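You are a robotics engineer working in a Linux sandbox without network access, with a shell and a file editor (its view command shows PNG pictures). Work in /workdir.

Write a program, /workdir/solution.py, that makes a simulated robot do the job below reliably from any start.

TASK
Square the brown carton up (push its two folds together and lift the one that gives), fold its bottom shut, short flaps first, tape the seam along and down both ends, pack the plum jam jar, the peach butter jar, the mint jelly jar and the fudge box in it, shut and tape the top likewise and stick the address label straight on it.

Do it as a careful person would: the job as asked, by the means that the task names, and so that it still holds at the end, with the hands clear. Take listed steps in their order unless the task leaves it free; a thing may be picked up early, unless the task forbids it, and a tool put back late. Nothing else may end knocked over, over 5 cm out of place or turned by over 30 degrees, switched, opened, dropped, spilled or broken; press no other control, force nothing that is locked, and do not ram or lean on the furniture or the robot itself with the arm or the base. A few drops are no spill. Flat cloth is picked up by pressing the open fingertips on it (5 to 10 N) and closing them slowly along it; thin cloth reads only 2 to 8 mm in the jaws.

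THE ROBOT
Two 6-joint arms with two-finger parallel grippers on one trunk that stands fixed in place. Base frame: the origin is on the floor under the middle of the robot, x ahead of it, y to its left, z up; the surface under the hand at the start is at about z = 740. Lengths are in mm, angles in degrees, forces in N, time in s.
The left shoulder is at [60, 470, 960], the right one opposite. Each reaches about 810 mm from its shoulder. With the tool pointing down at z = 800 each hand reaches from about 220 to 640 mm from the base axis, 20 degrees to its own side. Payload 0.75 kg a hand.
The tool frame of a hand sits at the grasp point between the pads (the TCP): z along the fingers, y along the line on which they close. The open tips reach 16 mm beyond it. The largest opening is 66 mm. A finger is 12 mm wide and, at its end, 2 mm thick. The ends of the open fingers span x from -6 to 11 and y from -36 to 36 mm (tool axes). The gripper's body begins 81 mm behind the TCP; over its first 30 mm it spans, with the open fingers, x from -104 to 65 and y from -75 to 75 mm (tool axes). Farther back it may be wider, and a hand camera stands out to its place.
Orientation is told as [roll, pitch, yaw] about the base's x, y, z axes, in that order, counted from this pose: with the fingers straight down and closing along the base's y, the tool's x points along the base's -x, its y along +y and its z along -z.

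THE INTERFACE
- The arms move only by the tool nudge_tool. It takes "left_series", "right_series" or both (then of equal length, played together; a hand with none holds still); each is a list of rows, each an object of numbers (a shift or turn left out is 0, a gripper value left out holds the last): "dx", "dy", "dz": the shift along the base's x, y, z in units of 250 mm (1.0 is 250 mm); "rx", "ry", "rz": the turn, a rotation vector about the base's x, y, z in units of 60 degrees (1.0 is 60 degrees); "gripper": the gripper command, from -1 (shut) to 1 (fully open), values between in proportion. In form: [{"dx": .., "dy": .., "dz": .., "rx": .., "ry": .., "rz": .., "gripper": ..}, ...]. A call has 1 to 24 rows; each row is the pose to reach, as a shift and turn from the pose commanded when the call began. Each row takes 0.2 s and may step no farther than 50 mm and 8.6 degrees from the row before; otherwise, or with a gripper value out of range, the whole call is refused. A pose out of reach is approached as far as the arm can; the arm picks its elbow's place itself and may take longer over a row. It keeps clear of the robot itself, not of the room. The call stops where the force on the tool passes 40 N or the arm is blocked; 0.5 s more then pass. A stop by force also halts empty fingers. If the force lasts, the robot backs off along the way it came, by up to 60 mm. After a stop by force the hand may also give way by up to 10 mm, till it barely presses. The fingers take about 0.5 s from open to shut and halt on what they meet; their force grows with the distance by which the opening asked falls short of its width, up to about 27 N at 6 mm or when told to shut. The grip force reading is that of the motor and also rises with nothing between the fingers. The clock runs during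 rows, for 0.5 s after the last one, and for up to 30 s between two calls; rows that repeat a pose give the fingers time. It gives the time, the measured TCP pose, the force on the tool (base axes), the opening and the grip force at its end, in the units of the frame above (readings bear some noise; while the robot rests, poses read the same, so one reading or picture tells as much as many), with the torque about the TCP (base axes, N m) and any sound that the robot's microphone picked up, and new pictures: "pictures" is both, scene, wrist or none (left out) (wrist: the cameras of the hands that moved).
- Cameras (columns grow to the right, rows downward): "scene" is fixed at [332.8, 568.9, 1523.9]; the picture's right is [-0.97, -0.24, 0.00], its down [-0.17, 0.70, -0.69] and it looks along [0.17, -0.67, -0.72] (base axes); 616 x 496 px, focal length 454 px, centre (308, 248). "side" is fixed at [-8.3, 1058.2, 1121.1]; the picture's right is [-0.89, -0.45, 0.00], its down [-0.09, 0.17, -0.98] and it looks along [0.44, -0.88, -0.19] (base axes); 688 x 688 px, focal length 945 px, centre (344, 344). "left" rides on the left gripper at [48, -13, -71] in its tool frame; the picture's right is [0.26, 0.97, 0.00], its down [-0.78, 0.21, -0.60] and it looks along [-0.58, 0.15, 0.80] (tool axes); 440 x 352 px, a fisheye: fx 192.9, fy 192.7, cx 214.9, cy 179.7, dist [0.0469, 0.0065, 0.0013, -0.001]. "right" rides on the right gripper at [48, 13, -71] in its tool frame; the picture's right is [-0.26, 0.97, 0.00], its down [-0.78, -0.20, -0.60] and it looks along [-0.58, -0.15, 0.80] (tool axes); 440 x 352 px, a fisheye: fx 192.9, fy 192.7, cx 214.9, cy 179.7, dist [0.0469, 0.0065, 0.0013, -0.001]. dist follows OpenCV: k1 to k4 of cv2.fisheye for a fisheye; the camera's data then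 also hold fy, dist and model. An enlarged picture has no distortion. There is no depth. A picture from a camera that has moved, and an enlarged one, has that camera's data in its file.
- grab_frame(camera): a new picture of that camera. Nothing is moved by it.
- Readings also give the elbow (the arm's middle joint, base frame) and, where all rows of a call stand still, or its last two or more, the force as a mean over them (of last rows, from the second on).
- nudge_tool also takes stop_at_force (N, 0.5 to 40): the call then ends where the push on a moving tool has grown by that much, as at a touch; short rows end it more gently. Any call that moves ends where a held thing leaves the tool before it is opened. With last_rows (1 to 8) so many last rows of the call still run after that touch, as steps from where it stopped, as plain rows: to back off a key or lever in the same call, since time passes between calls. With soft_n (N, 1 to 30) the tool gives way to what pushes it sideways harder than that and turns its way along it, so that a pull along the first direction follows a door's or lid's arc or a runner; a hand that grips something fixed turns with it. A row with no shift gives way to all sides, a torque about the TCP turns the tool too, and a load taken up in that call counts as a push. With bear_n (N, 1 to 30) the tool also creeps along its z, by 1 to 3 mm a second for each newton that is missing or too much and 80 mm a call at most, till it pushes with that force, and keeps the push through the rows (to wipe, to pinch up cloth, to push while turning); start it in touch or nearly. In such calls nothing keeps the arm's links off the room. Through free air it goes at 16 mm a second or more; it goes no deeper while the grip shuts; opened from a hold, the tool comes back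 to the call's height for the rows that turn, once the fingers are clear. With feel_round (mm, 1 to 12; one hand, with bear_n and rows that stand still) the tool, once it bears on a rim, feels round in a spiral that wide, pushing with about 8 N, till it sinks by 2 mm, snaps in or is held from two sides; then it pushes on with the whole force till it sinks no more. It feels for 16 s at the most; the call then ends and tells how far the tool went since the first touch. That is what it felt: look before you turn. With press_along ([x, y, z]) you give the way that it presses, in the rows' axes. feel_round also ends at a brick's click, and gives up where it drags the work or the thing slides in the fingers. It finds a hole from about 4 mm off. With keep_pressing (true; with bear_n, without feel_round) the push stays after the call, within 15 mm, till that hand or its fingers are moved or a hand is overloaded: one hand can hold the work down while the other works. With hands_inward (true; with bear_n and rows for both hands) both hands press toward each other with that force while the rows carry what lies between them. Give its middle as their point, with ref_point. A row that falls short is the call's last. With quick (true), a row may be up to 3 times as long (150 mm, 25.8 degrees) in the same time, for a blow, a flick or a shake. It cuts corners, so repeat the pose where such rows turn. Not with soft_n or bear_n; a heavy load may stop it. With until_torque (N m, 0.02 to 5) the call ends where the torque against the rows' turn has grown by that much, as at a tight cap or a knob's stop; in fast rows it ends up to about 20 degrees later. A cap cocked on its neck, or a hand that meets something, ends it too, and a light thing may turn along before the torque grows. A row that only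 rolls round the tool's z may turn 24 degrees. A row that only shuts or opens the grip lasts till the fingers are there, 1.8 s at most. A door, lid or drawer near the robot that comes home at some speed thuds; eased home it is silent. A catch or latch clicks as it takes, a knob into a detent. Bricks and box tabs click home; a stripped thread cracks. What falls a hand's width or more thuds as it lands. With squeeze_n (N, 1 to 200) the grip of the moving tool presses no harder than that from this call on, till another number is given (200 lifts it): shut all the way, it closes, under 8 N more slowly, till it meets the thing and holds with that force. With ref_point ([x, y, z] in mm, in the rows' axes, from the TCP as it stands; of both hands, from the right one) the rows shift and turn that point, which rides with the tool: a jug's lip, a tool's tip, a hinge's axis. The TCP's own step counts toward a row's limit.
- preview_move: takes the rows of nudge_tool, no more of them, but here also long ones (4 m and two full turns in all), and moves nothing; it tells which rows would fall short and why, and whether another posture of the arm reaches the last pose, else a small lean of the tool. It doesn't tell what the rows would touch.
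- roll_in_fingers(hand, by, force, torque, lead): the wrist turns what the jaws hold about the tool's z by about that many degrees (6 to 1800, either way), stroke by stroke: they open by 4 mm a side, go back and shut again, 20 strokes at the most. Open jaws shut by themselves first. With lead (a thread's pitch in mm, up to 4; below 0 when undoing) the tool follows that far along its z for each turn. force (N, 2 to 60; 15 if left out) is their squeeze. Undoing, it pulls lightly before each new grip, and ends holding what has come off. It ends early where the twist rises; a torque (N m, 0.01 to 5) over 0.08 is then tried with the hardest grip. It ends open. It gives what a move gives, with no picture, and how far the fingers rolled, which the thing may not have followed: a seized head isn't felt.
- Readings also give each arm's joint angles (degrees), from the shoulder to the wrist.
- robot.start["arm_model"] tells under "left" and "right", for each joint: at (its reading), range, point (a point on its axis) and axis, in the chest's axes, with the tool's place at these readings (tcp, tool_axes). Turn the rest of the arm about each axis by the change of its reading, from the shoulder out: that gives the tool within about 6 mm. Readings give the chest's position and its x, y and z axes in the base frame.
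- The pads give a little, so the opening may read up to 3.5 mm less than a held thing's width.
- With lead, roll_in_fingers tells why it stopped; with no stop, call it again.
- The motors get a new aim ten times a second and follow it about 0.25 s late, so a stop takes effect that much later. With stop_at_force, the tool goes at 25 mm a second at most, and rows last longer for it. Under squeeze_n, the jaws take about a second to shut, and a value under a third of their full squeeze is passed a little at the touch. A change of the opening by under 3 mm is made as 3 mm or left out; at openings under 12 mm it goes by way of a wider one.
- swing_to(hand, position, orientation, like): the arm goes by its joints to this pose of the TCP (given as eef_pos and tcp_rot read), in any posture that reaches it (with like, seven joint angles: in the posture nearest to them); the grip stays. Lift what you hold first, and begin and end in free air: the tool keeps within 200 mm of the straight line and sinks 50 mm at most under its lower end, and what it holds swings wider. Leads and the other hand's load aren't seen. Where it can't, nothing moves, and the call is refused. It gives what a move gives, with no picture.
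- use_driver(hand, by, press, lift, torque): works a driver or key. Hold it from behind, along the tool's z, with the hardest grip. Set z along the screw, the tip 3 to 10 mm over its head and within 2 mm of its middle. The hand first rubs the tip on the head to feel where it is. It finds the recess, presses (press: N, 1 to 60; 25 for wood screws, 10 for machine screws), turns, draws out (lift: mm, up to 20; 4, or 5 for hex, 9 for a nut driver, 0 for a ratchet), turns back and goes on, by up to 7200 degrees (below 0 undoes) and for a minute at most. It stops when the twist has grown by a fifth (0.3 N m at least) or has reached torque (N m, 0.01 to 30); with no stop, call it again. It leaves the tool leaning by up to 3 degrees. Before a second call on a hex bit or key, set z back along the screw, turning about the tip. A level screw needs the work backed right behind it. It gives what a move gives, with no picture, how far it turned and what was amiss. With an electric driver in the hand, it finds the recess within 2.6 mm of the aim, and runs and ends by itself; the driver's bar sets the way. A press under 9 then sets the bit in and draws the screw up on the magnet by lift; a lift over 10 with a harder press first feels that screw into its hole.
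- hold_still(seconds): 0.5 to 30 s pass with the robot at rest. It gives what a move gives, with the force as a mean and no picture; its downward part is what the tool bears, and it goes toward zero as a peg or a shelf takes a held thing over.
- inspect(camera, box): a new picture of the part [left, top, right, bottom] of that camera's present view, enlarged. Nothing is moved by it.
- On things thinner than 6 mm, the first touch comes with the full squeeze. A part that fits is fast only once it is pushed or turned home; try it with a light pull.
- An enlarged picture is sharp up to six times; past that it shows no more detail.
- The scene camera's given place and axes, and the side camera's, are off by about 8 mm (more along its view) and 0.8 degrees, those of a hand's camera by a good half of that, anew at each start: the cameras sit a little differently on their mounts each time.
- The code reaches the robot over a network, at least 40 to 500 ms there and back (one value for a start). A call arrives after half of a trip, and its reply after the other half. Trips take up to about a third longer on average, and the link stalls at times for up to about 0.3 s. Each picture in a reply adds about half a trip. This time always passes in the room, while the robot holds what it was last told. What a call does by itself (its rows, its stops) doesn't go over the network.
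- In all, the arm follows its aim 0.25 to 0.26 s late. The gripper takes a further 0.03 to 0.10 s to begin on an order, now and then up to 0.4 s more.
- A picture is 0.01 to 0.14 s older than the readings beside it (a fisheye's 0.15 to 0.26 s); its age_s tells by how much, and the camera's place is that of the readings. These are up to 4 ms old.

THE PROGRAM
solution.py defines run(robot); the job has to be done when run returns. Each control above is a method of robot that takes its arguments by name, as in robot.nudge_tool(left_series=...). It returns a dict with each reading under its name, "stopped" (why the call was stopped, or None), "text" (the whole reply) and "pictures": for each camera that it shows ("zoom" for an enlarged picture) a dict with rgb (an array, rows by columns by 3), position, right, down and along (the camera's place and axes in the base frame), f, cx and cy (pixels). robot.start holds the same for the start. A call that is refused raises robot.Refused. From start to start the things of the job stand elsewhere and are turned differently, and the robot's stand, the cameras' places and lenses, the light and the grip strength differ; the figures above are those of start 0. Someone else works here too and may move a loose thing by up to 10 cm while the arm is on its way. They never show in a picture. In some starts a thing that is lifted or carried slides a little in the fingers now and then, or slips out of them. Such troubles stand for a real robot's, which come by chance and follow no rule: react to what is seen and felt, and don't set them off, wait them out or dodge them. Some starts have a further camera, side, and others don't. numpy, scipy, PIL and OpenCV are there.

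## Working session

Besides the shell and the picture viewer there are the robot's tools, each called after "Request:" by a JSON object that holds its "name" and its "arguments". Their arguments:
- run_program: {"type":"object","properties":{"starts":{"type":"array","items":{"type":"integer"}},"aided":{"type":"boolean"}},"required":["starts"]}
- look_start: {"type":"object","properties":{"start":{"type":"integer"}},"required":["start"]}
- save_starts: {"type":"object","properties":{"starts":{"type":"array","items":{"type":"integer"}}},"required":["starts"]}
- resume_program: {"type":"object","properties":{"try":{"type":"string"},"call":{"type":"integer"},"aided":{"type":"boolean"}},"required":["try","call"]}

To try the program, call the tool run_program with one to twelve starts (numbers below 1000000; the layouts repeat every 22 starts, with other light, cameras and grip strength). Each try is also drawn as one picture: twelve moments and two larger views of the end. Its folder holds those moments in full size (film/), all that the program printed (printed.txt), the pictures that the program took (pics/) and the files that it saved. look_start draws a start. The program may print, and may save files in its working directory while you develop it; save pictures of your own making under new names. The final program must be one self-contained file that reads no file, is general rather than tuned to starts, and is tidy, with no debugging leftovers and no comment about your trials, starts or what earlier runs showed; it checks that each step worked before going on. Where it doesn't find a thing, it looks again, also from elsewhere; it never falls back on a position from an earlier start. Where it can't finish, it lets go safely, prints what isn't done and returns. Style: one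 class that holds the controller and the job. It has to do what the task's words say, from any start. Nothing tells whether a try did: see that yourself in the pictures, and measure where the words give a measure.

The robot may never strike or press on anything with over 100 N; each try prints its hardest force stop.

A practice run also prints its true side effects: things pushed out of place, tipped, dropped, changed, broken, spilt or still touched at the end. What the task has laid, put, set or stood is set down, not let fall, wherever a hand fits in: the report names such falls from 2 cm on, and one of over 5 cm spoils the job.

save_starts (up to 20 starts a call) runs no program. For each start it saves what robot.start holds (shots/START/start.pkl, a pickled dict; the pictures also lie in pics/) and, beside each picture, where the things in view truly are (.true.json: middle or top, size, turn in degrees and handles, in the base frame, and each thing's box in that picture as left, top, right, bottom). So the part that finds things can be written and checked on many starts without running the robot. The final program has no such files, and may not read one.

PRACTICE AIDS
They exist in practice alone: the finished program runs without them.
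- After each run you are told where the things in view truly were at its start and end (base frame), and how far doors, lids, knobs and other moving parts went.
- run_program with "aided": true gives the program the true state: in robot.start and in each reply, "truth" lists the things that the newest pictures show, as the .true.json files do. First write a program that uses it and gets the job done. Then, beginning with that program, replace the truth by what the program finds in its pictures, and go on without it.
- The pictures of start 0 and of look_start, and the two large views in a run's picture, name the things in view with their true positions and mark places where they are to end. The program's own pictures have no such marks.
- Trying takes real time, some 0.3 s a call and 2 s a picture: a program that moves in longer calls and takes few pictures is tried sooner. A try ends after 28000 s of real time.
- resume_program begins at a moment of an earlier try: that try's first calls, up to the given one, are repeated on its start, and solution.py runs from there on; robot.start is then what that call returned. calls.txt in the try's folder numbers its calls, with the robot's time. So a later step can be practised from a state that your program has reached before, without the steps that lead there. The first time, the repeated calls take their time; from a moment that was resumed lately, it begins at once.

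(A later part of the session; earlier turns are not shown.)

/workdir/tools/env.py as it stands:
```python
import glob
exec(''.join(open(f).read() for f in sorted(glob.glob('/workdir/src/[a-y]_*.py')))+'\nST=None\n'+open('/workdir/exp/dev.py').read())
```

```bash
cd /workdir && cat tools/dry.py | head -90; cat exp/r1.py; cat exp/dev.py
```

```text
# kinematic dry run of the whole job on a layout: ideal robot, ideal world
import sys,os; sys.path.insert(0,'/workdir/tools')
exec(open('/workdir/tools/env.py').read()); from summ import truth
os.chdir('/tmp')
class Dry(Dev):
    def is_bare(s,spot): return True
    def search(s,n,a,span=0): pass
    def balance_colours(s,v): pass
    def find_all(s,views):
        for n in ITEMS+(GUN,FEEDER,LABEL): x=s.truth[TN.get(n,n)]; s.things[n]=V(*x['centre']),x['yaw']
        s.things[CARTON]=carton_truth(s.truth,'flat',0); s.gun_home=s.gun_place=s.things[GUN]; return 1
    def opening(s,a): return 3
    def __init__(s,n):
        s.truth={}; s.fresh={}; s.saved=[]; s.cams={}
        for m in range(n%22,40,22): s.truth.update(truth(m))
        s.truth.setdefault('red tape gun',dict(centre=[439,s.truth[CARTON]['centre'][1]-345,769],yaw=6))
        if FEEDER not in s.truth: s.truth[FEEDER]=dict(centre=[420,s.truth[CARTON]['centre'][1]+298,777],yaw=-90)
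        f=s.truth[FEEDER]; s.truth[LABEL]=dict(centre=V(*f['centre'][:2],815)+rz(f['yaw']+90)@V(-26,0,0),yaw=f['yaw'])
        s.reply={'stopped':None,'text':'','time':0}
        for a in SIGN: s.reply.update({a+'_joint angles':np.insert(TOUR[-1],2,0),a+'_opening':50,a+'_contact_force':[0]*3,a+'_wrist_torque':[0]*3})
        r=s.reply; CartonPacker.__init__(s,type('R',(),dict(start=r,Refused=KeyError,hold_still=0))()); s.notes=[]; s.nflat=0; s.hits={}
    def where(s): return [f.name for f in traceback.extract_stack() if f.name not in('go','move','both','shift','grip','swing','swing_joints','where','check','roll','settle','lower','press_on_top','roll_on_wall','carry','carry_over','set_down','rise','let_go','tour')][-1]
    def check(s,a,q,extra=''):
        w=[]
        if joint_room(q)<2: w.append('limit%d'%np.argmin(np.minimum(q-JOINT_LOW,JOINT_HIGH-q)))
        if abs(q[4])<8: w.append('singular')
        if shoulder_load(q,s.payload[a])>13: w.append('load')
        p,R=forward(a,q); wr=p-R[:,2]*HAND
        if np.linalg.norm(wr-SHOULDER[a])>602: w.append('far')
        o=hand_outline(a,(p,R),30)
        if ((o[:,0]<190)&(o[:,2]<845)).any(): w.append('platform')
        if wr[0]<200 and wr[2]<925 and s.where()!='survey': w.append('body')
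        if np.linalg.norm((wr-SHOULDER[a])[:2])<150 and s.where()!='survey': w.append('base')
        for n in (GUN,FEEDER)+ITEMS:
            if n in s.things and not (n==GUN and (s.payload[a]>.3 or 'gun' in s.where())) and not (n in ITEMS and s.where() in('pick','put_in','set_aside','come_to','turn_box') and (n in s.packed or n==s.cur)) and not (n==FEEDER and s.where()=='take_label'):
                c=s.clearance(o,[m for m in s.things if m!=n])
                if c<0: k=(s.where(),n[:5],[f.lineno for f in traceback.extract_stack() if f.name==s.where()][-1]); s.hits[k]=min(s.hits.get(k,0),round(c))
        for x in w:
            x='%s/%s:%s'%(s.where(),a[0],x)
            if x not in s.notes: s.notes.append(x)
    def setq(s,a,q): s.aim[a]=q; s.reply[a+'_joint angles']=np.insert(q,2,0)
    def move(s,speed=150.,turn=35.,hold=0,options=None,**paths):
        rows=CartonPacker.plan_rows(s,paths,max(speed,100),35)
        for r in rows:
            for a in paths: s.check(a,r[a][0]); s.setq(a,r[a][0])
        return True
    def swing_joints(s,a,q): s.check(a,q); s.setq(a,q); return True
    def go(s,a,*w,**k):
        if traceback.extract_stack()[-2].name=='swing': s.notes.append('via:'+s.where()[:9])
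        return s.move(**{a:w},**k)
    def look(s,a): pass
    cur=None
    def pick(s,n): s.cur=n; return Dev.pick(s,n)
    def call(s,*a,**k): pass
    def locate(s,*a): s.nst=getattr(s,'nst',0)+1; return s.nst>1,V(0,0,0),0
    def recover(s): raise Unfinished('mishap')
    def calibrate(s,v): return 999
    def tips(s,a):
        s.nt=getattr(s,'nt',0)+1; return V(0,SIGN[a]*(175 if s.nt<3 else 170),0)
    def span(s): return 155 if s.shape!='flat' else CartonPacker.span(s)
    def holds(s,a,n): return True
    def still_there(s,n,a): return True
    def measure_gun(s): s.gun_grip=V(40,0,-3),ry(0)@RG
    def trace(s,*t):
        if 'MISHAP' in t[0]: s.notes.append(str(t))
        if 0: s.notes.append(' '.join(str(x)[:24] for x in t))
        if t[0]=='picked' and t[3]: s.notes.append('awkward%d '%t[3]+t[1][:4])
        if t[0]=='turned' and s.shape in('upright','flat') : s.notes.append('turnbox')
    def give(s,a): return 15
    def laid(s): s.nl=getattr(s,'nl',0)+3; return s.nl
    def tape_seam(s): Dev.tape_seam(s); return True
    def tape_report(s,l): pass
    def crease(s): Dev.crease(s); s.ph=1
    def hold_seam(s): s.ph=2; Dev.hold_seam(s)
    def bend_over(s,b): Dev.bend_over(s,b); s.opened=1
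    ph=0; opened=0
    def find_carton(s,*shapes,sides=SIGN):
        s.watch(sides,0); c,a=s.things[CARTON]; shape=s.shape if s.shape in shapes else shapes[0]
        if shape=='tube' and not s.opened: s.skew=88; return c,a
        s.shape=shape; s.skew=10*(shape=='tube')
        if shape=='flat':
            s.nflat+=1
            if s.nflat>1: c,a=s.next_stop(a)
        if shape=='lying': s.ph=0
        s.bends=[(0,0,0,0),(0,0,90,90),(90,90,90,90)][s.ph]
        s.things[CARTON]=V(*c[:2],RIMS[shape]),a; return s.things[CARTON]
for n in map(int,sys.argv[1:] or range(22)):
    b=Dry(n)
    try:
        for f in b.steps(): b.achieve(*f[1:])
class R(Dev):
    def trace(b,*tag):
        if not str(tag[0]).startswith('!'):
            b.snap('scene'); t=b.fresh.get(TN.get(b.lost,b.lost)) if b.lost else None
            if t: tag+=('T',b.own(t['centre']).round(),t['yaw'],t['tilt'])
        Dev.trace(b,*tag)
def run(robot):
    global ST
    ST,home,tag=STS[min(STS,key=lambda t:abs(t-robot.start['time']))]; name=[n for n in ITEMS+('gun',) if n.startswith(tag.replace('held','gun').replace('lost','').replace('tape','gun'))][0].replace('gun',GUN)
    b=R(robot); b.cams={}; b.step='x'; b.gun_home=b.gun_place=(V(*home,796),6)
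    b.lost=name
    if tag=='held': b.restart_from_readings(*SIGN); b.held=GUN,'right'; b.recover()
    try: b.achieve((lambda:b.pack(name)) if tag.startswith('lost') and name!=GUN else lambda:True); b.seen_at=None; b.shape=='upright' and b.find_carton('upright'); b.snap('scene'); log('END',home,*[b.truth[TN.get(name,name)][k] for k in('centre','yaw','tilt')])
    except Exception as e: log('FAILED',repr(e),traceback.format_exc()[-600:]); b.snap('scene')
    finally: pickle.dump(dict(views=b.saved,errors=b.errors,tint=b.table_tint,gauge=b.gauge),open('views.pkl','wb'))

import pickle, base64, json, time, zlib, traceback
np.set_printoptions(precision=1, suppress=True, linewidth=170)
V=vec; K=tuple(SIGN.items()); TN={GUN:'red tape gun'}
class Tap:
    def __init__(s,r,b): s.r,s.b=r,b
    def __getattr__(s,n):
        f=getattr(s.r,n)
        if n in('start','Refused'): return f
        def g(**k):
            o=f(**k)
            if o.get('pictures'): s.b.note(o)
            return o
        return g
def log(*a):
    with open('log.txt','a') as f: print(' '.join(' '.join(map(str,a)).split()),file=f)
class Dev(CartonPacker):
    SPY=()
    SKIP=('robot','reply','truth','fresh','views','saved')
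    def __init__(self, robot):
        if 'left_eef_pos' not in robot.start: robot.start.update(robot.hold_still(seconds=.5))
        self.truth={}; self.fresh={}; self.saved=[]; self.step=''
        super().__init__(Tap(robot,self)); self.note(robot.start)
        if ST: self.__dict__.update(pickle.loads(zlib.decompress(base64.b64decode(ST)))); self.seen_at=None
    def state(self, tag):
        d={k:v for k,v in self.__dict__.items() if k not in self.SKIP}
        with open('state.txt','a') as f: f.write(json.dumps([tag,self.reply['time'],base64.b64encode(zlib.compress(pickle.dumps(d))).decode()])+'\n')
    def note(self, r):
        t=r.get('truth') or []
        if isinstance(t,dict): t=t['things']
        self.fresh={x['name']:x for x in t}; self.truth.update(self.fresh)
    def look(self,side):
        v=super().look(side); self.saved.append(dict(v,truth=dict(self.fresh),step=self.step,time=self.reply['time'],things=dict(self.things),by=traceback.extract_stack()[-2].name)); return v
    def plan_rows(self, paths, speed, turn):
        for s in paths:
            m=max(reach(s,*w[:2]) for w in paths[s])
            if m>604: log('  ! far',s,round(m))
        rows=super().plan_rows(paths,speed,turn)
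        for s in paths:
            q=min((r[s][0] for r in rows),key=joint_room)
            if joint_room(q)<1: log('  ! limit',s,q)
            if min(abs(r[s][0][4]) for r in rows)<8: log('  ! singular',s)
        return rows
    def extra(self):
        x=[l[:110] for l in self.reply['text'].split('\n') if l and not l.startswith(('left_','right_','time','chest')) and 'joints allow' not in l and 'stops so far' not in l and not (l.startswith('heard') and self.payload['right']>.4 and 'thud' not in l)]
        if x: log('  !',[f.name+':%d'%f.lineno for f in traceback.extract_stack() if f.name not in('go','move','both','shift','grip','extra','swing','swing_joints','run_steps','call','carry','lower','rise','let_go','roll')][-1],x)
    def call(self,*a,**k):
        super().call(*a,**k); self.extra()
    def trace(self, *tag):
        if self.SPY and self.step in self.SPY and not str(tag[0]).startswith(('!','room','floor','dragged')):
            self.zoom('scene',V(*self.things[CARTON][0][:2],830),260); t=self.fresh
            if CARTON in t: c,a=carton_truth(t,self.shape,self.things[CARTON][1]); tag+=('C',c[:2].round(),a,'t%g'%t[CARTON]['tilt'])
            if self.step=='open': tag+=tuple('w%.0f'%(180-x['now'] if 'back' in n else x['now']) for n,x in t.items() if n.endswith('wall'))[:1]
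        if str(tag[0]).startswith('! '): return log(*tag)
        log(*tag,*['| %s e%s F%s o%.0f'%(s[0],np.round(self.pose(s)[0]-self.goal(s)[0]).astype(int),np.round(self.force(s)).astype(int),self.opening(s)) for s in SIGN])
    def snap(self, cam): return self.robot.grab_frame(camera=cam)
    def zoom(self, cam, p, half):
        c=self.cams.get(cam)
        if not c: return
        d=np.asarray(p,float)-c['position']; z=d@c['along']
        u=c['cx']+c['f']*(d@c['right'])/z; v=c['cy']+c['f']*(d@c['down'])/z; h=c['f']*half/z; H,W=2*c['cy'],2*c['cx']; hw=h*W/H
        return self.robot.inspect(camera=cam,box=[int(max(0,u-hw)),int(max(0,v-h)),int(min(W,u+hw)),int(min(H,v+h))])
    def angles(self,t): return ' '.join('%s=%g'%(''.join(w[0] for w in n.split()[2:]),x['now']) for n,x in sorted(t.items()) if 'now' in x)
    def tape_report(b,l):
        W=rz(b.things[CARTON][1]); log(np.round(l).astype(int),'p%.1f'%b.roller_push(),'e',np.round(W.T@(b.pose('right')[0]-b.goal('right')[0])).astype(int),'F%.0f'%b.force('right')[2],''.join(s[0] for s in b.sounds))
    gauge=V(0,0,0)
    def own(b,c): return rz(b.gauge[2])@V(*c)+(*b.gauge[:2],0)
    def find_all(b,views):
        ok=super().find_all(views); t=b.truth; ns=[n for n in ITEMS+(LABEL,) if n in t]
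        if len(ns)>2:
            b.gauge=least_squares(lambda x:np.ravel([(rz(x[2])@V(*t[n]['centre'])-b.things[n][0])[:2]+x[:2] for n in ns]),V(0,0,0),loss='cauchy',f_scale=2).x
            log('gauge',b.gauge,*[n[:4]+str(np.round(b.things[n][0]-b.own(t[TN.get(n,n)]['centre']))[:2].astype(int)) for n in ITEMS+(LABEL,GUN) if TN.get(n,n) in t])
        return ok
    def calibrate(b,views):
        n=super().calibrate(views); log('inliers',n,b.errors['left'][:6],b.errors['right'][:6]); return n
    def still_there(b,n,side):
        ok=super().still_there(n,side); t=b.fresh.get(TN.get(n,n)); b.saved[-1]['name']=n
        if t: log('   err',(b.things[n][0]-b.own(t['centre']))[:2],'' if n in JARS else '%.0f'%wrap(b.things[n][1]-t['yaw']-b.gauge[2],180))
        return ok
    def find_carton(b,*shapes,**k):
        n=len(b.saved); t={}
        try: return super().find_carton(*shapes,**k)
        finally:
            for v in b.saved[n:]: t.update(v['truth']); v['shape']=b.shape; v['shapes']=shapes; v['all']=t; v['fit']=b.things[CARTON],b.bends
            if CARTON in t:
                sh,x=truth_of(b,b.saved[-1]); c=V(*x[:2],RIMS[sh]); a=x[2]
                log('   err',(rz(-a)@(b.things[CARTON][0]-c))[:2],'%.1f'%(b.things[CARTON][1]-a),'true',x[3:].round(),*[m[:4]+str(np.round(rz(-a)@(b.own(t[m]['centre'])-c)).astype(int))+str(t[m]['tilt'] or '') for m in ITEMS+(LABEL,) if m in t and np.linalg.norm(V(*t[m]['centre'])-c)<130])
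    TAGS='survey lane open stand short bottom tip1 tip2 plum peach mint fudge top label'.split()
    def run_steps(self,first=None,last=None):
        if not ST: self.cams={c:{k:v for k,v in p.items() if k!='rgb'} for c,p in self.robot.start['pictures'].items() if c in('scene','side')}
        st=list(zip(self.TAGS,self.steps())); names=self.TAGS
        try:
            for n,f in st[names.index(first or names[0]):names.index(last or names[-1])+1]:
                self.step=n; log('==',n,round(self.reply['time'])); self.achieve(*f[1:]); self.state(n)
            print('through',n,round(self.reply['time'])); log('== THROUGH',round(self.reply['time']))
        except Exception as e:
            print('FAILED in',self.step,repr(e)[:120]); log('FAILED',repr(e)[:150],[f.name+':%d'%f.lineno for f in traceback.extract_tb(e.__traceback__)][1:7]); self.snap('scene'); self.snap('left'); self.snap('right')
        finally:
            for i in range(0,len(self.saved),60): pickle.dump(dict(views=self.saved[i:i+60],errors=self.errors,tint=self.table_tint,gauge=self.gauge),open('views%s.pkl'%(i//60 or ''),'wb'))
    FAR=False
    def seal(b,shape,shut):
        ok=super().seal(shape,shut)
        if ok and b.FAR: b.far_look()
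        return ok
    def far_look(b):
        c,yaw=b.things[CARTON]; rot=hand(yaw+135,50); eye=c+rz(yaw)@V(101,0,-30)-hand(yaw+135,41)[:,2]*290
        with contextlib.suppress(Mishap):
            b.swing('right',within_reach('right',(eye-rot@V(48,0,-71),rot))); b.look('right')
    def recover(self):
        self.snap('scene'); super().recover()
def truth_of(b,v):
    t=v['all']; sh=v['shape']; (c0,a0),_=v['fit']
    if CARTON not in t: return None
    c,a=carton_truth(t,sh,a0); c=Dev.own(b,c); a+=b.gauge[2]
    w=[x['now'] if 'back' not in n else 180-x['now'] for n,x in t.items() if n.endswith('wall')]
    if sh=='tube': return sh,V(*c[:2],a,90-w[0] if w else np.nan)
    if sh in('flat','lying'): return sh,V(*c[:2],a)
    f=rz(-a)@(Dev.own(b,t[CARTON]['centre'])-c); skew=0
    if w:
        skew=(90-w[0])*(-1 if sh=='upright' else 1); c=c-rz(a)@X*f[1]*math.sin(math.radians(skew))
    bends=np.full(4,np.nan)
    for n,x in t.items():
        if n.endswith('bottom flap' if sh=='inverted' else 'top flap'):
            p=rz(-a)@(Dev.own(b,x['centre'])-c)
            bends[(0 if p[1]>0 else 1) if 'front' in n or 'back' in n else (2 if p[0]<0 else 3)]=x['now']
    return sh,np.r_[c[:2],a,skew,bends]
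def carton_truth(t,shape,near):
    f=t[CARTON]; c=V(*f['centre']); a=f['yaw']+90
    if shape=='flat': return V(*c[:2],TABLE)+rz(a)@V(0,-72,0),wrap(a)
    if shape=='tube': return V(*c[:2],TABLE),wrap(a)
    if shape=='lying':
        w=[V(*x['centre']) for n,x in t.items() if n in(CARTON,CARTON+' back wall')]
        if len(w)==2: a=bearing((w[0]-w[1])[:2])+90; a=near+wrap(a-near,180); c=(w[0]+w[1])/2
        else: a=near; c=c+rz(a)@Y*74.5*np.sign((V(400,0,0)-c)@rz(a)@Y)
        c=c+rz(a)@X*36; return V(*c[:2],946),a
    up=shape=='upright'; c=c+rz(a)@X*(-74.5 if up else 74.5)
    return V(*c[:2],840 if up else 911),near+wrap(a-90-near,180)
RG=rz(180)@DOWN
def gun_truth(t,G0):
    t=t.get('red tape gun')
    if not t or 'handles' not in t: return None
    H=V(*t['handles'][0]); d=V(*t['centre'])-H
    def f(x):
        G=Rotation.from_rotvec(x).as_matrix()@G0
        return np.r_[G@V(94.3,17.2,0)-d,(math.degrees(math.acos(G[2,2]))-t['tilt'])*1.5,x*.5]
    r=least_squares(f,V(.01,.01,.01)); return H,Rotation.from_rotvec(r.x).as_matrix()@G0
def chk(tag,s,poses,kg=0,n=6):
    ps=[poses[0][:2]]+[blend(a,b,(i+1)/n) for a,b in zip(poses,poses[1:]) for i in range(n)]; o=[]
    for q in inverse(s,*ps[0]):
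        qs=[q]
        for p in ps[1:]: qs.append(min((x+360*np.round((qs[-1]-x)/360) for x in inverse(s,*p)),key=lambda x:np.abs(x-qs[-1]).sum()))
        o.append('room %d bend %d'%(min(map(joint_room,qs)),min(abs(q[4]) for q in qs)))
    print(tag,s,'reach %d load %.1f'%(max(reach(s,*p) for p in ps),max(shoulder_load(inverse(s,*p)[0],kg) for p in ps)),'| A',o[0],'| B',o[1])
```

Request:
{"name": "resume_program", "arguments": {"try": "107_start217", "call": 458, "aided": true}}

```text
start 217: the program ran to its end; ended at 972 s after 114 calls; force stops 0; side effects: none; picture: runs/124_start217/film.png
truly, at the start (base frame, mm): brown carton middle [401.0, 107.0, 742.0], turned -75.0 degrees; plum jam jar middle [608.0, 142.0, 773.0], turned 15.0 degrees; brown carton inside top [361.0, 96.0, 816.0], turned -75.0 degrees; peach butter jar middle [497.0, 286.0, 773.0], turned -42.0 degrees; mint jelly jar middle [686.0, -239.0, 773.0], turned 56.0 degrees; fudge box middle [423.0, -390.0, 760.0], turned 13.0 degrees; address label middle [453.0, 482.0, 815.0], turned -127.0 degrees; brown carton left wall middle [394.0, 134.0, 748.0], turned to 2.0 degrees (shut 90.0, open 0.0); brown carton left top flap middle [473.0, 155.0, 748.0], turned to 0.0 degrees (shut 90.0, open 0.0); brown carton left bottom flap middle [316.0, 113.0, 748.0], turned to 0.0 degrees (shut 90.0, open 0.0); brown carton front top flap middle [484.0, 129.0, 742.0], turned to 0.0 degrees (shut 90.0, open 0.0); brown carton front bottom flap middle [319.0, 85.0, 742.0], turned to 0.0 degrees (shut 90.0, open 0.0); brown carton back bottom flap middle [357.0, -55.0, 751.0], turned to 0.0 degrees (shut 90.0, open 0.0); label feeder middle [473.0, 466.0, 777.0], turned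 -127.0 degrees; brown carton back wall middle [439.0, -33.0, 751.0], turned to 178.0 degrees (shut 90.0, open 0.0); red tape gun middle [439.0, -213.0, 769.0], turned 6.0 degrees
truly, at the end (base frame, mm): brown carton middle [383.0, -91.0, 790.0], turned 158.0 degrees; plum jam jar middle [343.0, -20.0, 781.0], turned -123.0 degrees; brown carton inside top [412.0, -22.0, 748.0], turned 158.0 degrees; peach butter jar middle [453.0, -78.0, 781.0], turned -150.0 degrees; mint jelly jar middle [686.0, -239.0, 773.0], turned 56.0 degrees; fudge box middle [423.0, -390.0, 760.0], turned 13.0 degrees; address label middle [453.0, 482.0, 815.0], turned -127.0 degrees; brown carton front top flap middle [383.0, -92.0, 875.0], turned to -1.4 degrees (shut 90.0, open 0.0); brown carton right top flap middle [315.0, 17.0, 872.0], turned to 0.0 degrees (shut 90.0, open 0.0); brown carton back top flap middle [435.0, 48.0, 876.0], turned to -0.5 degrees (shut 90.0, open 0.0); brown carton left top flap middle [504.0, -61.0, 872.0], turned to -1.5 degrees (shut 90.0, open 0.0); brown carton right wall middle [315.0, 18.0, 791.0], turned to 88.0 degrees (shut 90.0, open 0.0); brown carton back wall middle [435.0, 48.0, 791.0], turned to 92.0 degrees (shut 90.0, open 0.0); red tape gun middle [441.0, -210.0, 769.0], turned 6.0 degrees; brown carton right bottom flap middle [350.0, 5.0, 746.0], turned to 89.8 degrees (shut 90.0, open 0.0); brown carton left wall middle [503.0, -60.0, 791.0], turned to 88.0 degrees (shut 90.0, open 0.0)
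truly, parts that move: brown carton left wall turns from 90 (shut) to 0 (open) degrees: 2 at the start, 2 to 88 on the way, 88 at the end; brown carton left top flap turns from 90 (shut) to 0 (open) degrees: 0 at the start, -1.9 to 0.1 on the way, -1.5 at the end; brown carton left bottom flap turns from 90 (shut) to 0 (open) degrees: 0 at the start, 0 to 97.4 on the way, 89.8 at the end; brown carton front top flap turns from 90 (shut) to 0 (open) degrees: 0 at the start, -4.6 to 0 on the way, -1.4 at the end; brown carton front bottom flap turns from 90 (shut) to 0 (open) degrees: 0 at the start, 0 to 89.5 on the way, 89.5 at the end; brown carton back bottom flap turns from 90 (shut) to 0 (open) degrees: 0 at the start, 0 to 90.4 on the way, 90.1 at the end; brown carton back wall turns from 90 (shut) to 0 (open) degrees: 178 at the start, 92 to 178 on the way, 92 at the end; brown carton back top flap turns from 90 (shut) to 0 (open) degrees: -0.5 at the start, -0.5 to -0.5 on the way, -0.5 at the end
```

```bash
cd /workdir && sed -i "s/'pick','put_in','set_aside'/'pick','put_in','put_in_slot','set_aside'/" tools/dry.py && cp -r src old/src_run125 && ./mk Dev
```

```text
(no output)
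```

Request:
{"name": "run_program", "arguments": {"starts": [220,221,222,223,224,225,226,227,228,229,230,231], "aided": true}}

```text
start 220: the program ran to its end; ended at 643 s after 412 calls; force stops 0; side effects: none; picture: runs/125_start220/film.png
truly, at the start (base frame, mm): brown carton middle [447.0, 60.0, 742.0], turned -79.0 degrees; plum jam jar middle [674.0, 227.0, 773.0], turned -86.0 degrees; brown carton inside top [406.0, 53.0, 816.0], turned -79.0 degrees; peach butter jar middle [618.0, 63.0, 773.0], turned -141.0 degrees; mint jelly jar middle [595.0, -428.0, 773.0], turned 21.0 degrees; fudge box middle [455.0, -438.0, 760.0], turned -142.0 degrees; address label middle [457.0, 285.0, 815.0], turned -54.0 degrees; brown carton left bottom flap middle [362.0, 72.0, 748.0], turned to 0.0 degrees (shut 90.0, open 0.0); brown carton back bottom flap middle [391.0, -98.0, 751.0], turned to 0.0 degrees (shut 90.0, open 0.0); brown carton front bottom flap middle [363.0, 44.0, 742.0], turned to 0.0 degrees (shut 90.0, open 0.0); brown carton left wall middle [442.0, 88.0, 748.0], turned to 2.0 degrees (shut 90.0, open 0.0); brown carton back wall middle [474.0, -82.0, 751.0], turned to 178.0 degrees (shut 90.0, open 0.0); red tape gun middle [439.0, -263.0, 769.0], turned 6.0 degrees; brown carton left top flap middle [522.0, 103.0, 748.0], turned to 0.0 degrees (shut 90.0, open 0.0); label feeder middle [479.0, 301.0, 777.0], turned -54.0 degrees; brown carton front top flap middle [531.0, 76.0, 742.0], turned to 0.0 degrees (shut 90.0, open 0.0)
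truly, at the end (base frame, mm): brown carton middle [383.0, -51.0, 861.0], turned -26.0 degrees; plum jam jar middle [674.0, 227.0, 773.0], turned -86.0 degrees; brown carton inside top [415.0, 16.0, 904.0], turned -26.0 degrees; peach butter jar middle [618.0, 63.0, 773.0], turned -141.0 degrees; mint jelly jar middle [595.0, -429.0, 773.0], turned 22.0 degrees; fudge box middle [455.0, -438.0, 760.0], turned -142.0 degrees; address label middle [457.0, 285.0, 815.0], turned -54.0 degrees; label feeder middle [479.0, 301.0, 777.0], turned -54.0 degrees; brown carton back wall middle [453.0, 80.0, 861.0], turned to 92.7 degrees (shut 90.0, open 0.0)
truly, parts that move: brown carton left bottom flap turns from 90 (shut) to 0 (open) degrees: 0 at the start, -0.3 to 167.9 on the way, 96.4 at the end; brown carton back bottom flap turns from 90 (shut) to 0 (open) degrees: 0 at the start, -0.4 to 90.5 on the way, 90 at the end; brown carton front bottom flap turns from 90 (shut) to 0 (open) degrees: 0 at the start, 0 to 91 on the way, 90.4 at the end; brown carton left wall turns from 90 (shut) to 0 (open) degrees: 2 at the start, 2 to 135 on the way, 87.3 at the end; brown carton back wall turns from 90 (shut) to 0 (open) degrees: 178 at the start, 45 to 178 on the way, 92.7 at the end; brown carton left top flap turns from 90 (shut) to 0 (open) degrees: 0 at the start, 0 to 0 on the way, 0 at the end; brown carton front top flap turns from 90 (shut) to 0 (open) degrees: 0 at the start, -0.8 to 1.6 on the way, 0.8 at the end; brown carton back top flap turns from 90 (shut) to 0 (open) degrees: 0 at the start, -0.1 to 3 on the way, 0 at the end
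FAILED in bottom Unfinished('the tape gun was not found again')

start 221: the program ran to its end; ended at 948 s after 586 calls; force stops 0; side effects: none; picture: runs/125_start221/film.png
truly, at the start (base frame, mm): brown carton middle [465.0, 32.0, 742.0], turned -90.0 degrees; plum jam jar middle [465.0, 185.0, 773.0], turned -122.0 degrees; brown carton inside top [423.0, 32.0, 816.0], turned -90.0 degrees; peach butter jar middle [686.0, 249.0, 773.0], turned 137.0 degrees; mint jelly jar middle [575.0, -487.0, 773.0], turned 116.0 degrees; fudge box middle [468.0, -491.0, 760.0], turned -56.0 degrees; address label middle [415.0, 330.0, 815.0], turned -90.0 degrees; brown carton back bottom flap middle [380.0, -112.0, 751.0], turned to 0.0 degrees (shut 90.0, open 0.0); brown carton back wall middle [465.0, -112.0, 751.0], turned to 178.0 degrees (shut 90.0, open 0.0); brown carton front bottom flap middle [380.0, 32.0, 742.0], turned to 0.0 degrees (shut 90.0, open 0.0); red tape gun middle [489.0, -313.0, 769.0], turned 6.0 degrees; brown carton left bottom flap middle [384.0, 60.0, 748.0], turned to 0.0 degrees (shut 90.0, open 0.0); brown carton back top flap middle [550.0, -112.0, 751.0], turned to 0.0 degrees (shut 90.0, open 0.0); brown carton right top flap middle [546.0, -140.0, 744.0], turned to -0.0 degrees (shut 90.0, open 0.0); brown carton left wall middle [465.0, 60.0, 748.0], turned to 2.0 degrees (shut 90.0, open 0.0); brown carton front top flap middle [550.0, 32.0, 742.0], turned to 0.0 degrees (shut 90.0, open 0.0)
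truly, at the end (base frame, mm): brown carton middle [375.0, -66.0, 790.0], turned 153.0 degrees; plum jam jar middle [333.0, -8.0, 780.0], turned 77.0 degrees; brown carton inside top [409.0, 0.0, 748.0], turned 153.0 degrees; peach butter jar middle [450.0, -63.0, 780.0], turned 80.0 degrees; mint jelly jar middle [372.0, 61.0, 780.0], turned -103.0 degrees; fudge box middle [424.0, 19.0, 765.0], turned 62.0 degrees; address label middle [422.0, 27.0, 840.0], turned -118.0 degrees; brown carton right top flap middle [350.0, 31.0, 834.0], turned to 89.8 degrees (shut 90.0, open 0.0); brown carton front top flap middle [392.0, -33.0, 838.0], turned to 90.1 degrees (shut 90.0, open 0.0); brown carton back top flap middle [422.0, 35.0, 838.0], turned to 90.1 degrees (shut 90.0, open 0.0); brown carton right wall middle [316.0, 47.0, 790.0], turned to 88.6 degrees (shut 90.0, open 0.0); brown carton left top flap middle [465.0, -29.0, 834.0], turned to 89.8 degrees (shut 90.0, open 0.0); brown carton back wall middle [439.0, 68.0, 790.0], turned to 91.4 degrees (shut 90.0, open 0.0); brown carton left wall middle [498.0, -45.0, 790.0], turned to 88.6 degrees (shut 90.0, open 0.0); brown carton front bottom flap middle [392.0, -33.0, 742.0], turned to 90.0 degrees (shut 90.0, open 0.0); brown carton back bottom flap middle [422.0, 35.0, 742.0], turned to 90.0 degrees (shut 90.0, open 0.0)
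truly, parts that move: brown carton back bottom flap turns from 90 (shut) to 0 (open) degrees: 0 at the start, -0.6 to 90 on the way, 90 at the end; brown carton back wall turns from 90 (shut) to 0 (open) degrees: 178 at the start, 45 to 178 on the way, 91.4 at the end; brown carton front bottom flap turns from 90 (shut) to 0 (open) degrees: 0 at the start, 0 to 90.8 on the way, 90 at the end; brown carton left bottom flap turns from 90 (shut) to 0 (open) degrees: 0 at the start, -0.2 to 172 on the way, 89.7 at the end; brown carton back top flap turns from 90 (shut) to 0 (open) degrees: 0 at the start, -0.7 to 90.4 on the way, 90.1 at the end; brown carton right top flap turns from 90 (shut) to 0 (open) degrees: -0 at the start, -0 to 90.8 on the way, 89.8 at the end; brown carton left wall turns from 90 (shut) to 0 (open) degrees: 2 at the start, 2 to 135 on the way, 88.6 at the end; brown carton front top flap turns from 90 (shut) to 0 (open) degrees: 0 at the start, -1.4 to 90.4 on the way, 90.1 at the end
through label 948

start 222: the program ran to its end; ended at 869 s after 535 calls; force stops 0; side effects: none; picture: runs/125_start222/film.png
truly, at the start (base frame, mm): brown carton middle [465.0, 82.0, 742.0], turned -90.0 degrees; plum jam jar middle [665.0, 209.0, 773.0], turned -21.0 degrees; brown carton inside top [423.0, 82.0, 816.0], turned -90.0 degrees; peach butter jar middle [664.0, 446.0, 773.0], turned -117.0 degrees; mint jelly jar middle [583.0, -393.0, 773.0], turned -55.0 degrees; fudge box middle [712.0, -365.0, 760.0], turned 94.0 degrees; address label middle [415.0, 380.0, 815.0], turned -90.0 degrees; brown carton back bottom flap middle [380.0, -62.0, 751.0], turned to 0.0 degrees (shut 90.0, open 0.0); brown carton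 back wall middle [465.0, -62.0, 751.0], turned to 178.0 degrees (shut 90.0, open 0.0); brown carton front bottom flap middle [380.0, 82.0, 742.0], turned to 0.0 degrees (shut 90.0, open 0.0); brown carton left bottom flap middle [384.0, 110.0, 748.0], turned to 0.0 degrees (shut 90.0, open 0.0); brown carton left wall middle [465.0, 110.0, 748.0], turned to 2.0 degrees (shut 90.0, open 0.0); brown carton back top flap middle [550.0, -62.0, 751.0], turned to 0.0 degrees (shut 90.0, open 0.0); red tape gun middle [489.0, -263.0, 769.0], turned 6.0 degrees
truly, at the end (base frame, mm): brown carton middle [380.0, -78.0, 790.0], turned 156.0 degrees; plum jam jar middle [340.0, -21.0, 780.0], turned -157.0 degrees; brown carton inside top [410.0, -10.0, 748.0], turned 156.0 degrees; peach butter jar middle [449.0, -69.0, 780.0], turned -169.0 degrees; mint jelly jar middle [370.0, 49.0, 780.0], turned 26.0 degrees; fudge box middle [794.0, -339.0, 760.0], turned 92.0 degrees; address label middle [415.0, 380.0, 815.0], turned -90.0 degrees; brown carton right top flap middle [315.0, 32.0, 871.0], turned to -0.0 degrees (shut 90.0, open 0.0); brown carton back top flap middle [437.0, 59.0, 875.0], turned to -0.8 degrees (shut 90.0, open 0.0); red tape gun middle [485.0, -258.0, 769.0], turned 3.0 degrees; brown carton front top flap middle [379.0, -79.0, 875.0], turned to -0.8 degrees (shut 90.0, open 0.0); brown carton right wall middle [315.0, 32.0, 790.0], turned to 88.6 degrees (shut 90.0, open 0.0); brown carton back wall middle [437.0, 59.0, 790.0], turned to 91.4 degrees (shut 90.0, open 0.0); brown carton left top flap middle [501.0, -51.0, 871.0], turned to 0.4 degrees (shut 90.0, open 0.0); brown carton back bottom flap middle [422.0, 25.0, 742.0], turned to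 90.4 degrees (shut 90.0, open 0.0); brown carton left wall middle [501.0, -51.0, 790.0], turned to 88.6 degrees (shut 90.0, open 0.0)
truly, parts that move: brown carton back bottom flap turns from 90 (shut) to 0 (open) degrees: 0 at the start, -0.1 to 90.4 on the way, 90.4 at the end; brown carton back wall turns from 90 (shut) to 0 (open) degrees: 178 at the start, 45 to 178 on the way, 91.4 at the end; brown carton front bottom flap turns from 90 (shut) to 0 (open) degrees: 0 at the start, 0 to 91 on the way, 90.4 at the end; brown carton left bottom flap turns from 90 (shut) to 0 (open) degrees: 0 at the start, -0.3 to 162.7 on the way, 90.1 at the end; brown carton left wall turns from 90 (shut) to 0 (open) degrees: 2 at the start, 2 to 135 on the way, 88.6 at the end; brown carton back top flap turns from 90 (shut) to 0 (open) degrees: 0 at the start, -0.8 to 2.2 on the way, -0.8 at the end; brown carton front top flap turns from 90 (shut) to 0 (open) degrees: 0 at the start, -0.8 to 3 on the way, -0.8 at the end; brown carton left top flap turns from 90 (shut) to 0 (open) degrees: 0 at the start, 0 to 0.4 on the way, 0.4 at the end
FAILED in fudge Unfinished('the fudge box is out of reach')

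start 223: the program ran to its end; ended at 1103 s after 584 calls; force stops 0; side effects: none; picture: runs/125_start223/film.png
truly, at the start (base frame, mm): brown carton middle [419.0, 161.0, 742.0], turned -101.0 degrees; plum jam jar middle [563.0, 370.0, 773.0], turned 15.0 degrees; brown carton inside top [378.0, 169.0, 816.0], turned -101.0 degrees; peach butter jar middle [584.0, 476.0, 773.0], turned -104.0 degrees; mint jelly jar middle [501.0, -444.0, 773.0], turned -145.0 degrees; fudge box middle [684.0, -348.0, 760.0], turned -18.0 degrees; address label middle [407.0, 449.0, 815.0], turned -56.0 degrees; brown carton back bottom flap middle [309.0, 35.0, 751.0], turned to 0.0 degrees (shut 90.0, open 0.0); brown carton back wall middle [392.0, 19.0, 751.0], turned to 178.0 degrees (shut 90.0, open 0.0); brown carton left bottom flap middle [345.0, 204.0, 748.0], turned to 0.0 degrees (shut 90.0, open 0.0); red tape gun middle [439.0, -213.0, 769.0], turned 6.0 degrees; label feeder middle [428.0, 463.0, 777.0], turned -56.0 degrees; brown carton back top flap middle [476.0, 3.0, 751.0], turned to 0.0 degrees (shut 90.0, open 0.0); brown carton front bottom flap middle [336.0, 177.0, 742.0], turned to 0.0 degrees (shut 90.0, open 0.0); brown carton left wall middle [424.0, 189.0, 748.0], turned to 2.0 degrees (shut 90.0, open 0.0); brown carton left top flap middle [504.0, 173.0, 748.0], turned to 0.0 degrees (shut 90.0, open 0.0)
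truly, at the end (base frame, mm): brown carton middle [379.0, -80.0, 790.0], turned 156.0 degrees; plum jam jar middle [340.0, -25.0, 780.0], turned -159.0 degrees; brown carton inside top [409.0, -12.0, 748.0], turned 156.0 degrees; peach butter jar middle [449.0, -70.0, 780.0], turned -111.0 degrees; mint jelly jar middle [371.0, 45.0, 780.0], turned -5.0 degrees; fudge box middle [423.0, 3.0, 765.0], turned 66.0 degrees; address label middle [422.0, 13.0, 840.0], turned -115.0 degrees; brown carton right top flap middle [350.0, 15.0, 834.0], turned to 90.0 degrees (shut 90.0, open 0.0); brown carton front top flap middle [394.0, -46.0, 838.0], turned to 90.2 degrees (shut 90.0, open 0.0); brown carton back top flap middle [423.0, 23.0, 838.0], turned to 90.3 degrees (shut 90.0, open 0.0); brown carton left top flap middle [468.0, -38.0, 834.0], turned to 90.0 degrees (shut 90.0, open 0.0); brown carton right wall middle [316.0, 30.0, 790.0], turned to 89.4 degrees (shut 90.0, open 0.0); brown carton back wall middle [438.0, 57.0, 790.0], turned to 90.6 degrees (shut 90.0, open 0.0); red tape gun middle [440.0, -206.0, 769.0], turned 2.0 degrees; brown carton left wall middle [502.0, -52.0, 790.0], turned to 89.4 degrees (shut 90.0, open 0.0); brown carton front bottom flap middle [394.0, -46.0, 742.0], turned to 90.0 degrees (shut 90.0, open 0.0)
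truly, parts that move: brown carton back bottom flap turns from 90 (shut) to 0 (open) degrees: 0 at the start, -0.3 to 90.7 on the way, 90 at the end; brown carton back wall turns from 90 (shut) to 0 (open) degrees: 178 at the start, 45 to 178 on the way, 90.6 at the end; brown carton left bottom flap turns from 90 (shut) to 0 (open) degrees: 0 at the start, 0 to 166.9 on the way, 89.7 at the end; brown carton back top flap turns from 90 (shut) to 0 (open) degrees: 0 at the start, -0.6 to 90.5 on the way, 90.3 at the end; brown carton front bottom flap turns from 90 (shut) to 0 (open) degrees: 0 at the start, 0 to 91.2 on the way, 90 at the end; brown carton left wall turns from 90 (shut) to 0 (open) degrees: 2 at the start, 2 to 135 on the way, 89.4 at the end; brown carton left top flap turns from 90 (shut) to 0 (open) degrees: 0 at the start, 0 to 92.8 on the way, 90 at the end; brown carton front top flap turns from 90 (shut) to 0 (open) degrees: 0 at the start, -2 to 90.3 on the way, 90.2 at the end
through label 1103

start 224: the program ran to its end; ended at 959 s after 562 calls; force stops 0; side effects: none; picture: runs/125_start224/film.png
truly, at the start (base frame, mm): brown carton middle [409.0, -12.0, 742.0], turned -74.0 degrees; plum jam jar middle [569.0, 288.0, 773.0], turned 84.0 degrees; brown carton inside top [369.0, -24.0, 816.0], turned -74.0 degrees; peach butter jar middle [689.0, 328.0, 773.0], turned 153.0 degrees; mint jelly jar middle [727.0, -484.0, 773.0], turned -175.0 degrees; fudge box middle [336.0, -528.0, 760.0], turned -174.0 degrees; address label middle [395.0, 330.0, 815.0], turned -128.0 degrees; brown carton back bottom flap middle [368.0, -175.0, 751.0], turned to 0.0 degrees (shut 90.0, open 0.0); brown carton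 front bottom flap middle [328.0, -36.0, 742.0], turned to 0.0 degrees (shut 90.0, open 0.0); brown carton back wall middle [450.0, -151.0, 751.0], turned to 178.0 degrees (shut 90.0, open 0.0); brown carton left bottom flap middle [324.0, -8.0, 748.0], turned to 0.0 degrees (shut 90.0, open 0.0); brown carton left wall middle [402.0, 15.0, 748.0], turned to 2.0 degrees (shut 90.0, open 0.0); brown carton back top flap middle [531.0, -127.0, 751.0], turned to 0.0 degrees (shut 90.0, open 0.0); brown carton right top flap middle [535.0, -155.0, 744.0], turned to -0.0 degrees (shut 90.0, open 0.0); brown carton front top flap middle [491.0, 12.0, 742.0], turned to 0.0 degrees (shut 90.0, open 0.0); brown carton left top flap middle [480.0, 37.0, 748.0], turned to 0.0 degrees (shut 90.0, open 0.0)
truly, at the end (base frame, mm): brown carton middle [384.0, -72.0, 790.0], turned 157.0 degrees; plum jam jar middle [339.0, -17.0, 780.0], turned -130.0 degrees; brown carton inside top [414.0, -4.0, 748.0], turned 157.0 degrees; peach butter jar middle [448.0, -63.0, 780.0], turned 102.0 degrees; fudge box middle [431.0, 14.0, 765.0], turned 67.0 degrees; address label middle [425.0, 23.0, 840.0], turned -114.0 degrees; brown carton right top flap middle [353.0, 23.0, 834.0], turned to 89.8 degrees (shut 90.0, open 0.0); brown carton front top flap middle [399.0, -38.0, 838.0], turned to 90.1 degrees (shut 90.0, open 0.0); brown carton back top flap middle [427.0, 31.0, 838.0], turned to 89.5 degrees (shut 90.0, open 0.0); brown carton left top flap middle [472.0, -30.0, 834.0], turned to 89.8 degrees (shut 90.0, open 0.0); brown carton right wall middle [319.0, 37.0, 790.0], turned to 89.0 degrees (shut 90.0, open 0.0); brown carton back wall middle [441.0, 65.0, 790.0], turned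 to 91.0 degrees (shut 90.0, open 0.0); label feeder middle [415.0, 314.0, 777.0], turned -128.0 degrees; brown carton left wall middle [506.0, -44.0, 790.0], turned to 89.0 degrees (shut 90.0, open 0.0); brown carton front bottom flap middle [399.0, -38.0, 742.0], turned to 90.0 degrees (shut 90.0, open 0.0); brown carton back bottom flap middle [427.0, 31.0, 742.0], turned to 90.0 degrees (shut 90.0, open 0.0)
truly, parts that move: brown carton back bottom flap turns from 90 (shut) to 0 (open) degrees: 0 at the start, -0.2 to 90.6 on the way, 90 at the end; brown carton front bottom flap turns from 90 (shut) to 0 (open) degrees: 0 at the start, 0 to 91.4 on the way, 90 at the end; brown carton back wall turns from 90 (shut) to 0 (open) degrees: 178 at the start, 45 to 178 on the way, 91 at the end; brown carton left bottom flap turns from 90 (shut) to 0 (open) degrees: 0 at the start, -0.5 to 170.1 on the way, 89.7 at the end; brown carton left wall turns from 90 (shut) to 0 (open) degrees: 2 at the start, 2 to 135 on the way, 89 at the end; brown carton back top flap turns from 90 (shut) to 0 (open) degrees: 0 at the start, -1.5 to 90.6 on the way, 89.5 at the end; brown carton right top flap turns from 90 (shut) to 0 (open) degrees: -0 at the start, -0 to 94.3 on the way, 89.8 at the end; brown carton front top flap turns from 90 (shut) to 0 (open) degrees: 0 at the start, -0.3 to 90.4 on the way, 90.1 at the end
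through label 958

start 225: the program ran to its end; ended at 1102 s after 634 calls; force stops 0; side effects: none; picture: runs/125_start225/film.png
truly, at the start (base frame, mm): brown carton middle [465.0, 182.0, 742.0], turned -90.0 degrees; plum jam jar middle [648.0, 325.0, 773.0], turned -102.0 degrees; brown carton inside top [423.0, 182.0, 816.0], turned -90.0 degrees; peach butter jar middle [493.0, 345.0, 773.0], turned -11.0 degrees; mint jelly jar middle [650.0, -309.0, 773.0], turned -155.0 degrees; fudge box middle [527.0, -335.0, 760.0], turned -108.0 degrees; address label middle [415.0, 480.0, 815.0], turned -90.0 degrees; brown carton back bottom flap middle [380.0, 38.0, 751.0], turned to 0.0 degrees (shut 90.0, open 0.0); brown carton back wall middle [465.0, 38.0, 751.0], turned to 178.0 degrees (shut 90.0, open 0.0); red tape gun middle [489.0, -163.0, 769.0], turned 6.0 degrees; brown carton left wall middle [465.0, 210.0, 748.0], turned to 2.0 degrees (shut 90.0, open 0.0); brown carton left bottom flap middle [384.0, 210.0, 748.0], turned to 0.0 degrees (shut 90.0, open 0.0); brown carton back top flap middle [550.0, 38.0, 751.0], turned to 0.0 degrees (shut 90.0, open 0.0); label feeder middle [441.0, 480.0, 777.0], turned -90.0 degrees; brown carton front bottom flap middle [380.0, 182.0, 742.0], turned to 0.0 degrees (shut 90.0, open 0.0); brown carton left top flap middle [546.0, 210.0, 748.0], turned to 0.0 degrees (shut 90.0, open 0.0)
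truly, at the end (base frame, mm): brown carton middle [383.0, -34.0, 790.0], turned 155.0 degrees; plum jam jar middle [345.0, 21.0, 780.0], turned 115.0 degrees; brown carton inside top [414.0, 34.0, 748.0], turned 155.0 degrees; peach butter jar middle [451.0, -25.0, 780.0], turned -152.0 degrees; mint jelly jar middle [371.0, 94.0, 780.0], turned -59.0 degrees; fudge box middle [428.0, 56.0, 765.0], turned -114.0 degrees; address label middle [421.0, 61.0, 840.0], turned -115.0 degrees; brown carton right top flap middle [354.0, 62.0, 834.0], turned to 89.8 degrees (shut 90.0, open 0.0); brown carton front top flap middle [398.0, 0.0, 838.0], turned to 90.1 degrees (shut 90.0, open 0.0); brown carton back top flap middle [427.0, 69.0, 838.0], turned to 90.0 degrees (shut 90.0, open 0.0); brown carton right wall middle [320.0, 77.0, 790.0], turned to 89.2 degrees (shut 90.0, open 0.0); brown carton left top flap middle [472.0, 7.0, 834.0], turned to 89.8 degrees (shut 90.0, open 0.0); brown carton back wall middle [443.0, 102.0, 790.0], turned to 90.8 degrees (shut 90.0, open 0.0); brown carton left wall middle [505.0, -8.0, 790.0], turned to 89.2 degrees (shut 90.0, open 0.0); red tape gun middle [484.0, -157.0, 769.0], turned 4.0 degrees; brown carton front bottom flap middle [398.0, 0.0, 742.0], turned to 90.0 degrees (shut 90.0, open 0.0)
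truly, parts that move: brown carton back bottom flap turns from 90 (shut) to 0 (open) degrees: 0 at the start, -0.1 to 91 on the way, 90 at the end; brown carton back wall turns from 90 (shut) to 0 (open) degrees: 178 at the start, 45 to 178 on the way, 90.8 at the end; brown carton left wall turns from 90 (shut) to 0 (open) degrees: 2 at the start, 2 to 135 on the way, 89.2 at the end; brown carton left bottom flap turns from 90 (shut) to 0 (open) degrees: 0 at the start, 0 to 167.7 on the way, 89.7 at the end; brown carton back top flap turns from 90 (shut) to 0 (open) degrees: 0 at the start, -2.2 to 90.3 on the way, 90 at the end; brown carton front bottom flap turns from 90 (shut) to 0 (open) degrees: 0 at the start, 0 to 91.3 on the way, 90 at the end; brown carton left top flap turns from 90 (shut) to 0 (open) degrees: 0 at the start, 0 to 98.2 on the way, 89.8 at the end; brown carton front top flap turns from 90 (shut) to 0 (open) degrees: 0 at the start, -0.9 to 90.4 on the way, 90.1 at the end
through label 1102

start 226: the program ran to its end; ended at 948 s after 621 calls; force stops 0; side effects: none; picture: runs/125_start226/film.png
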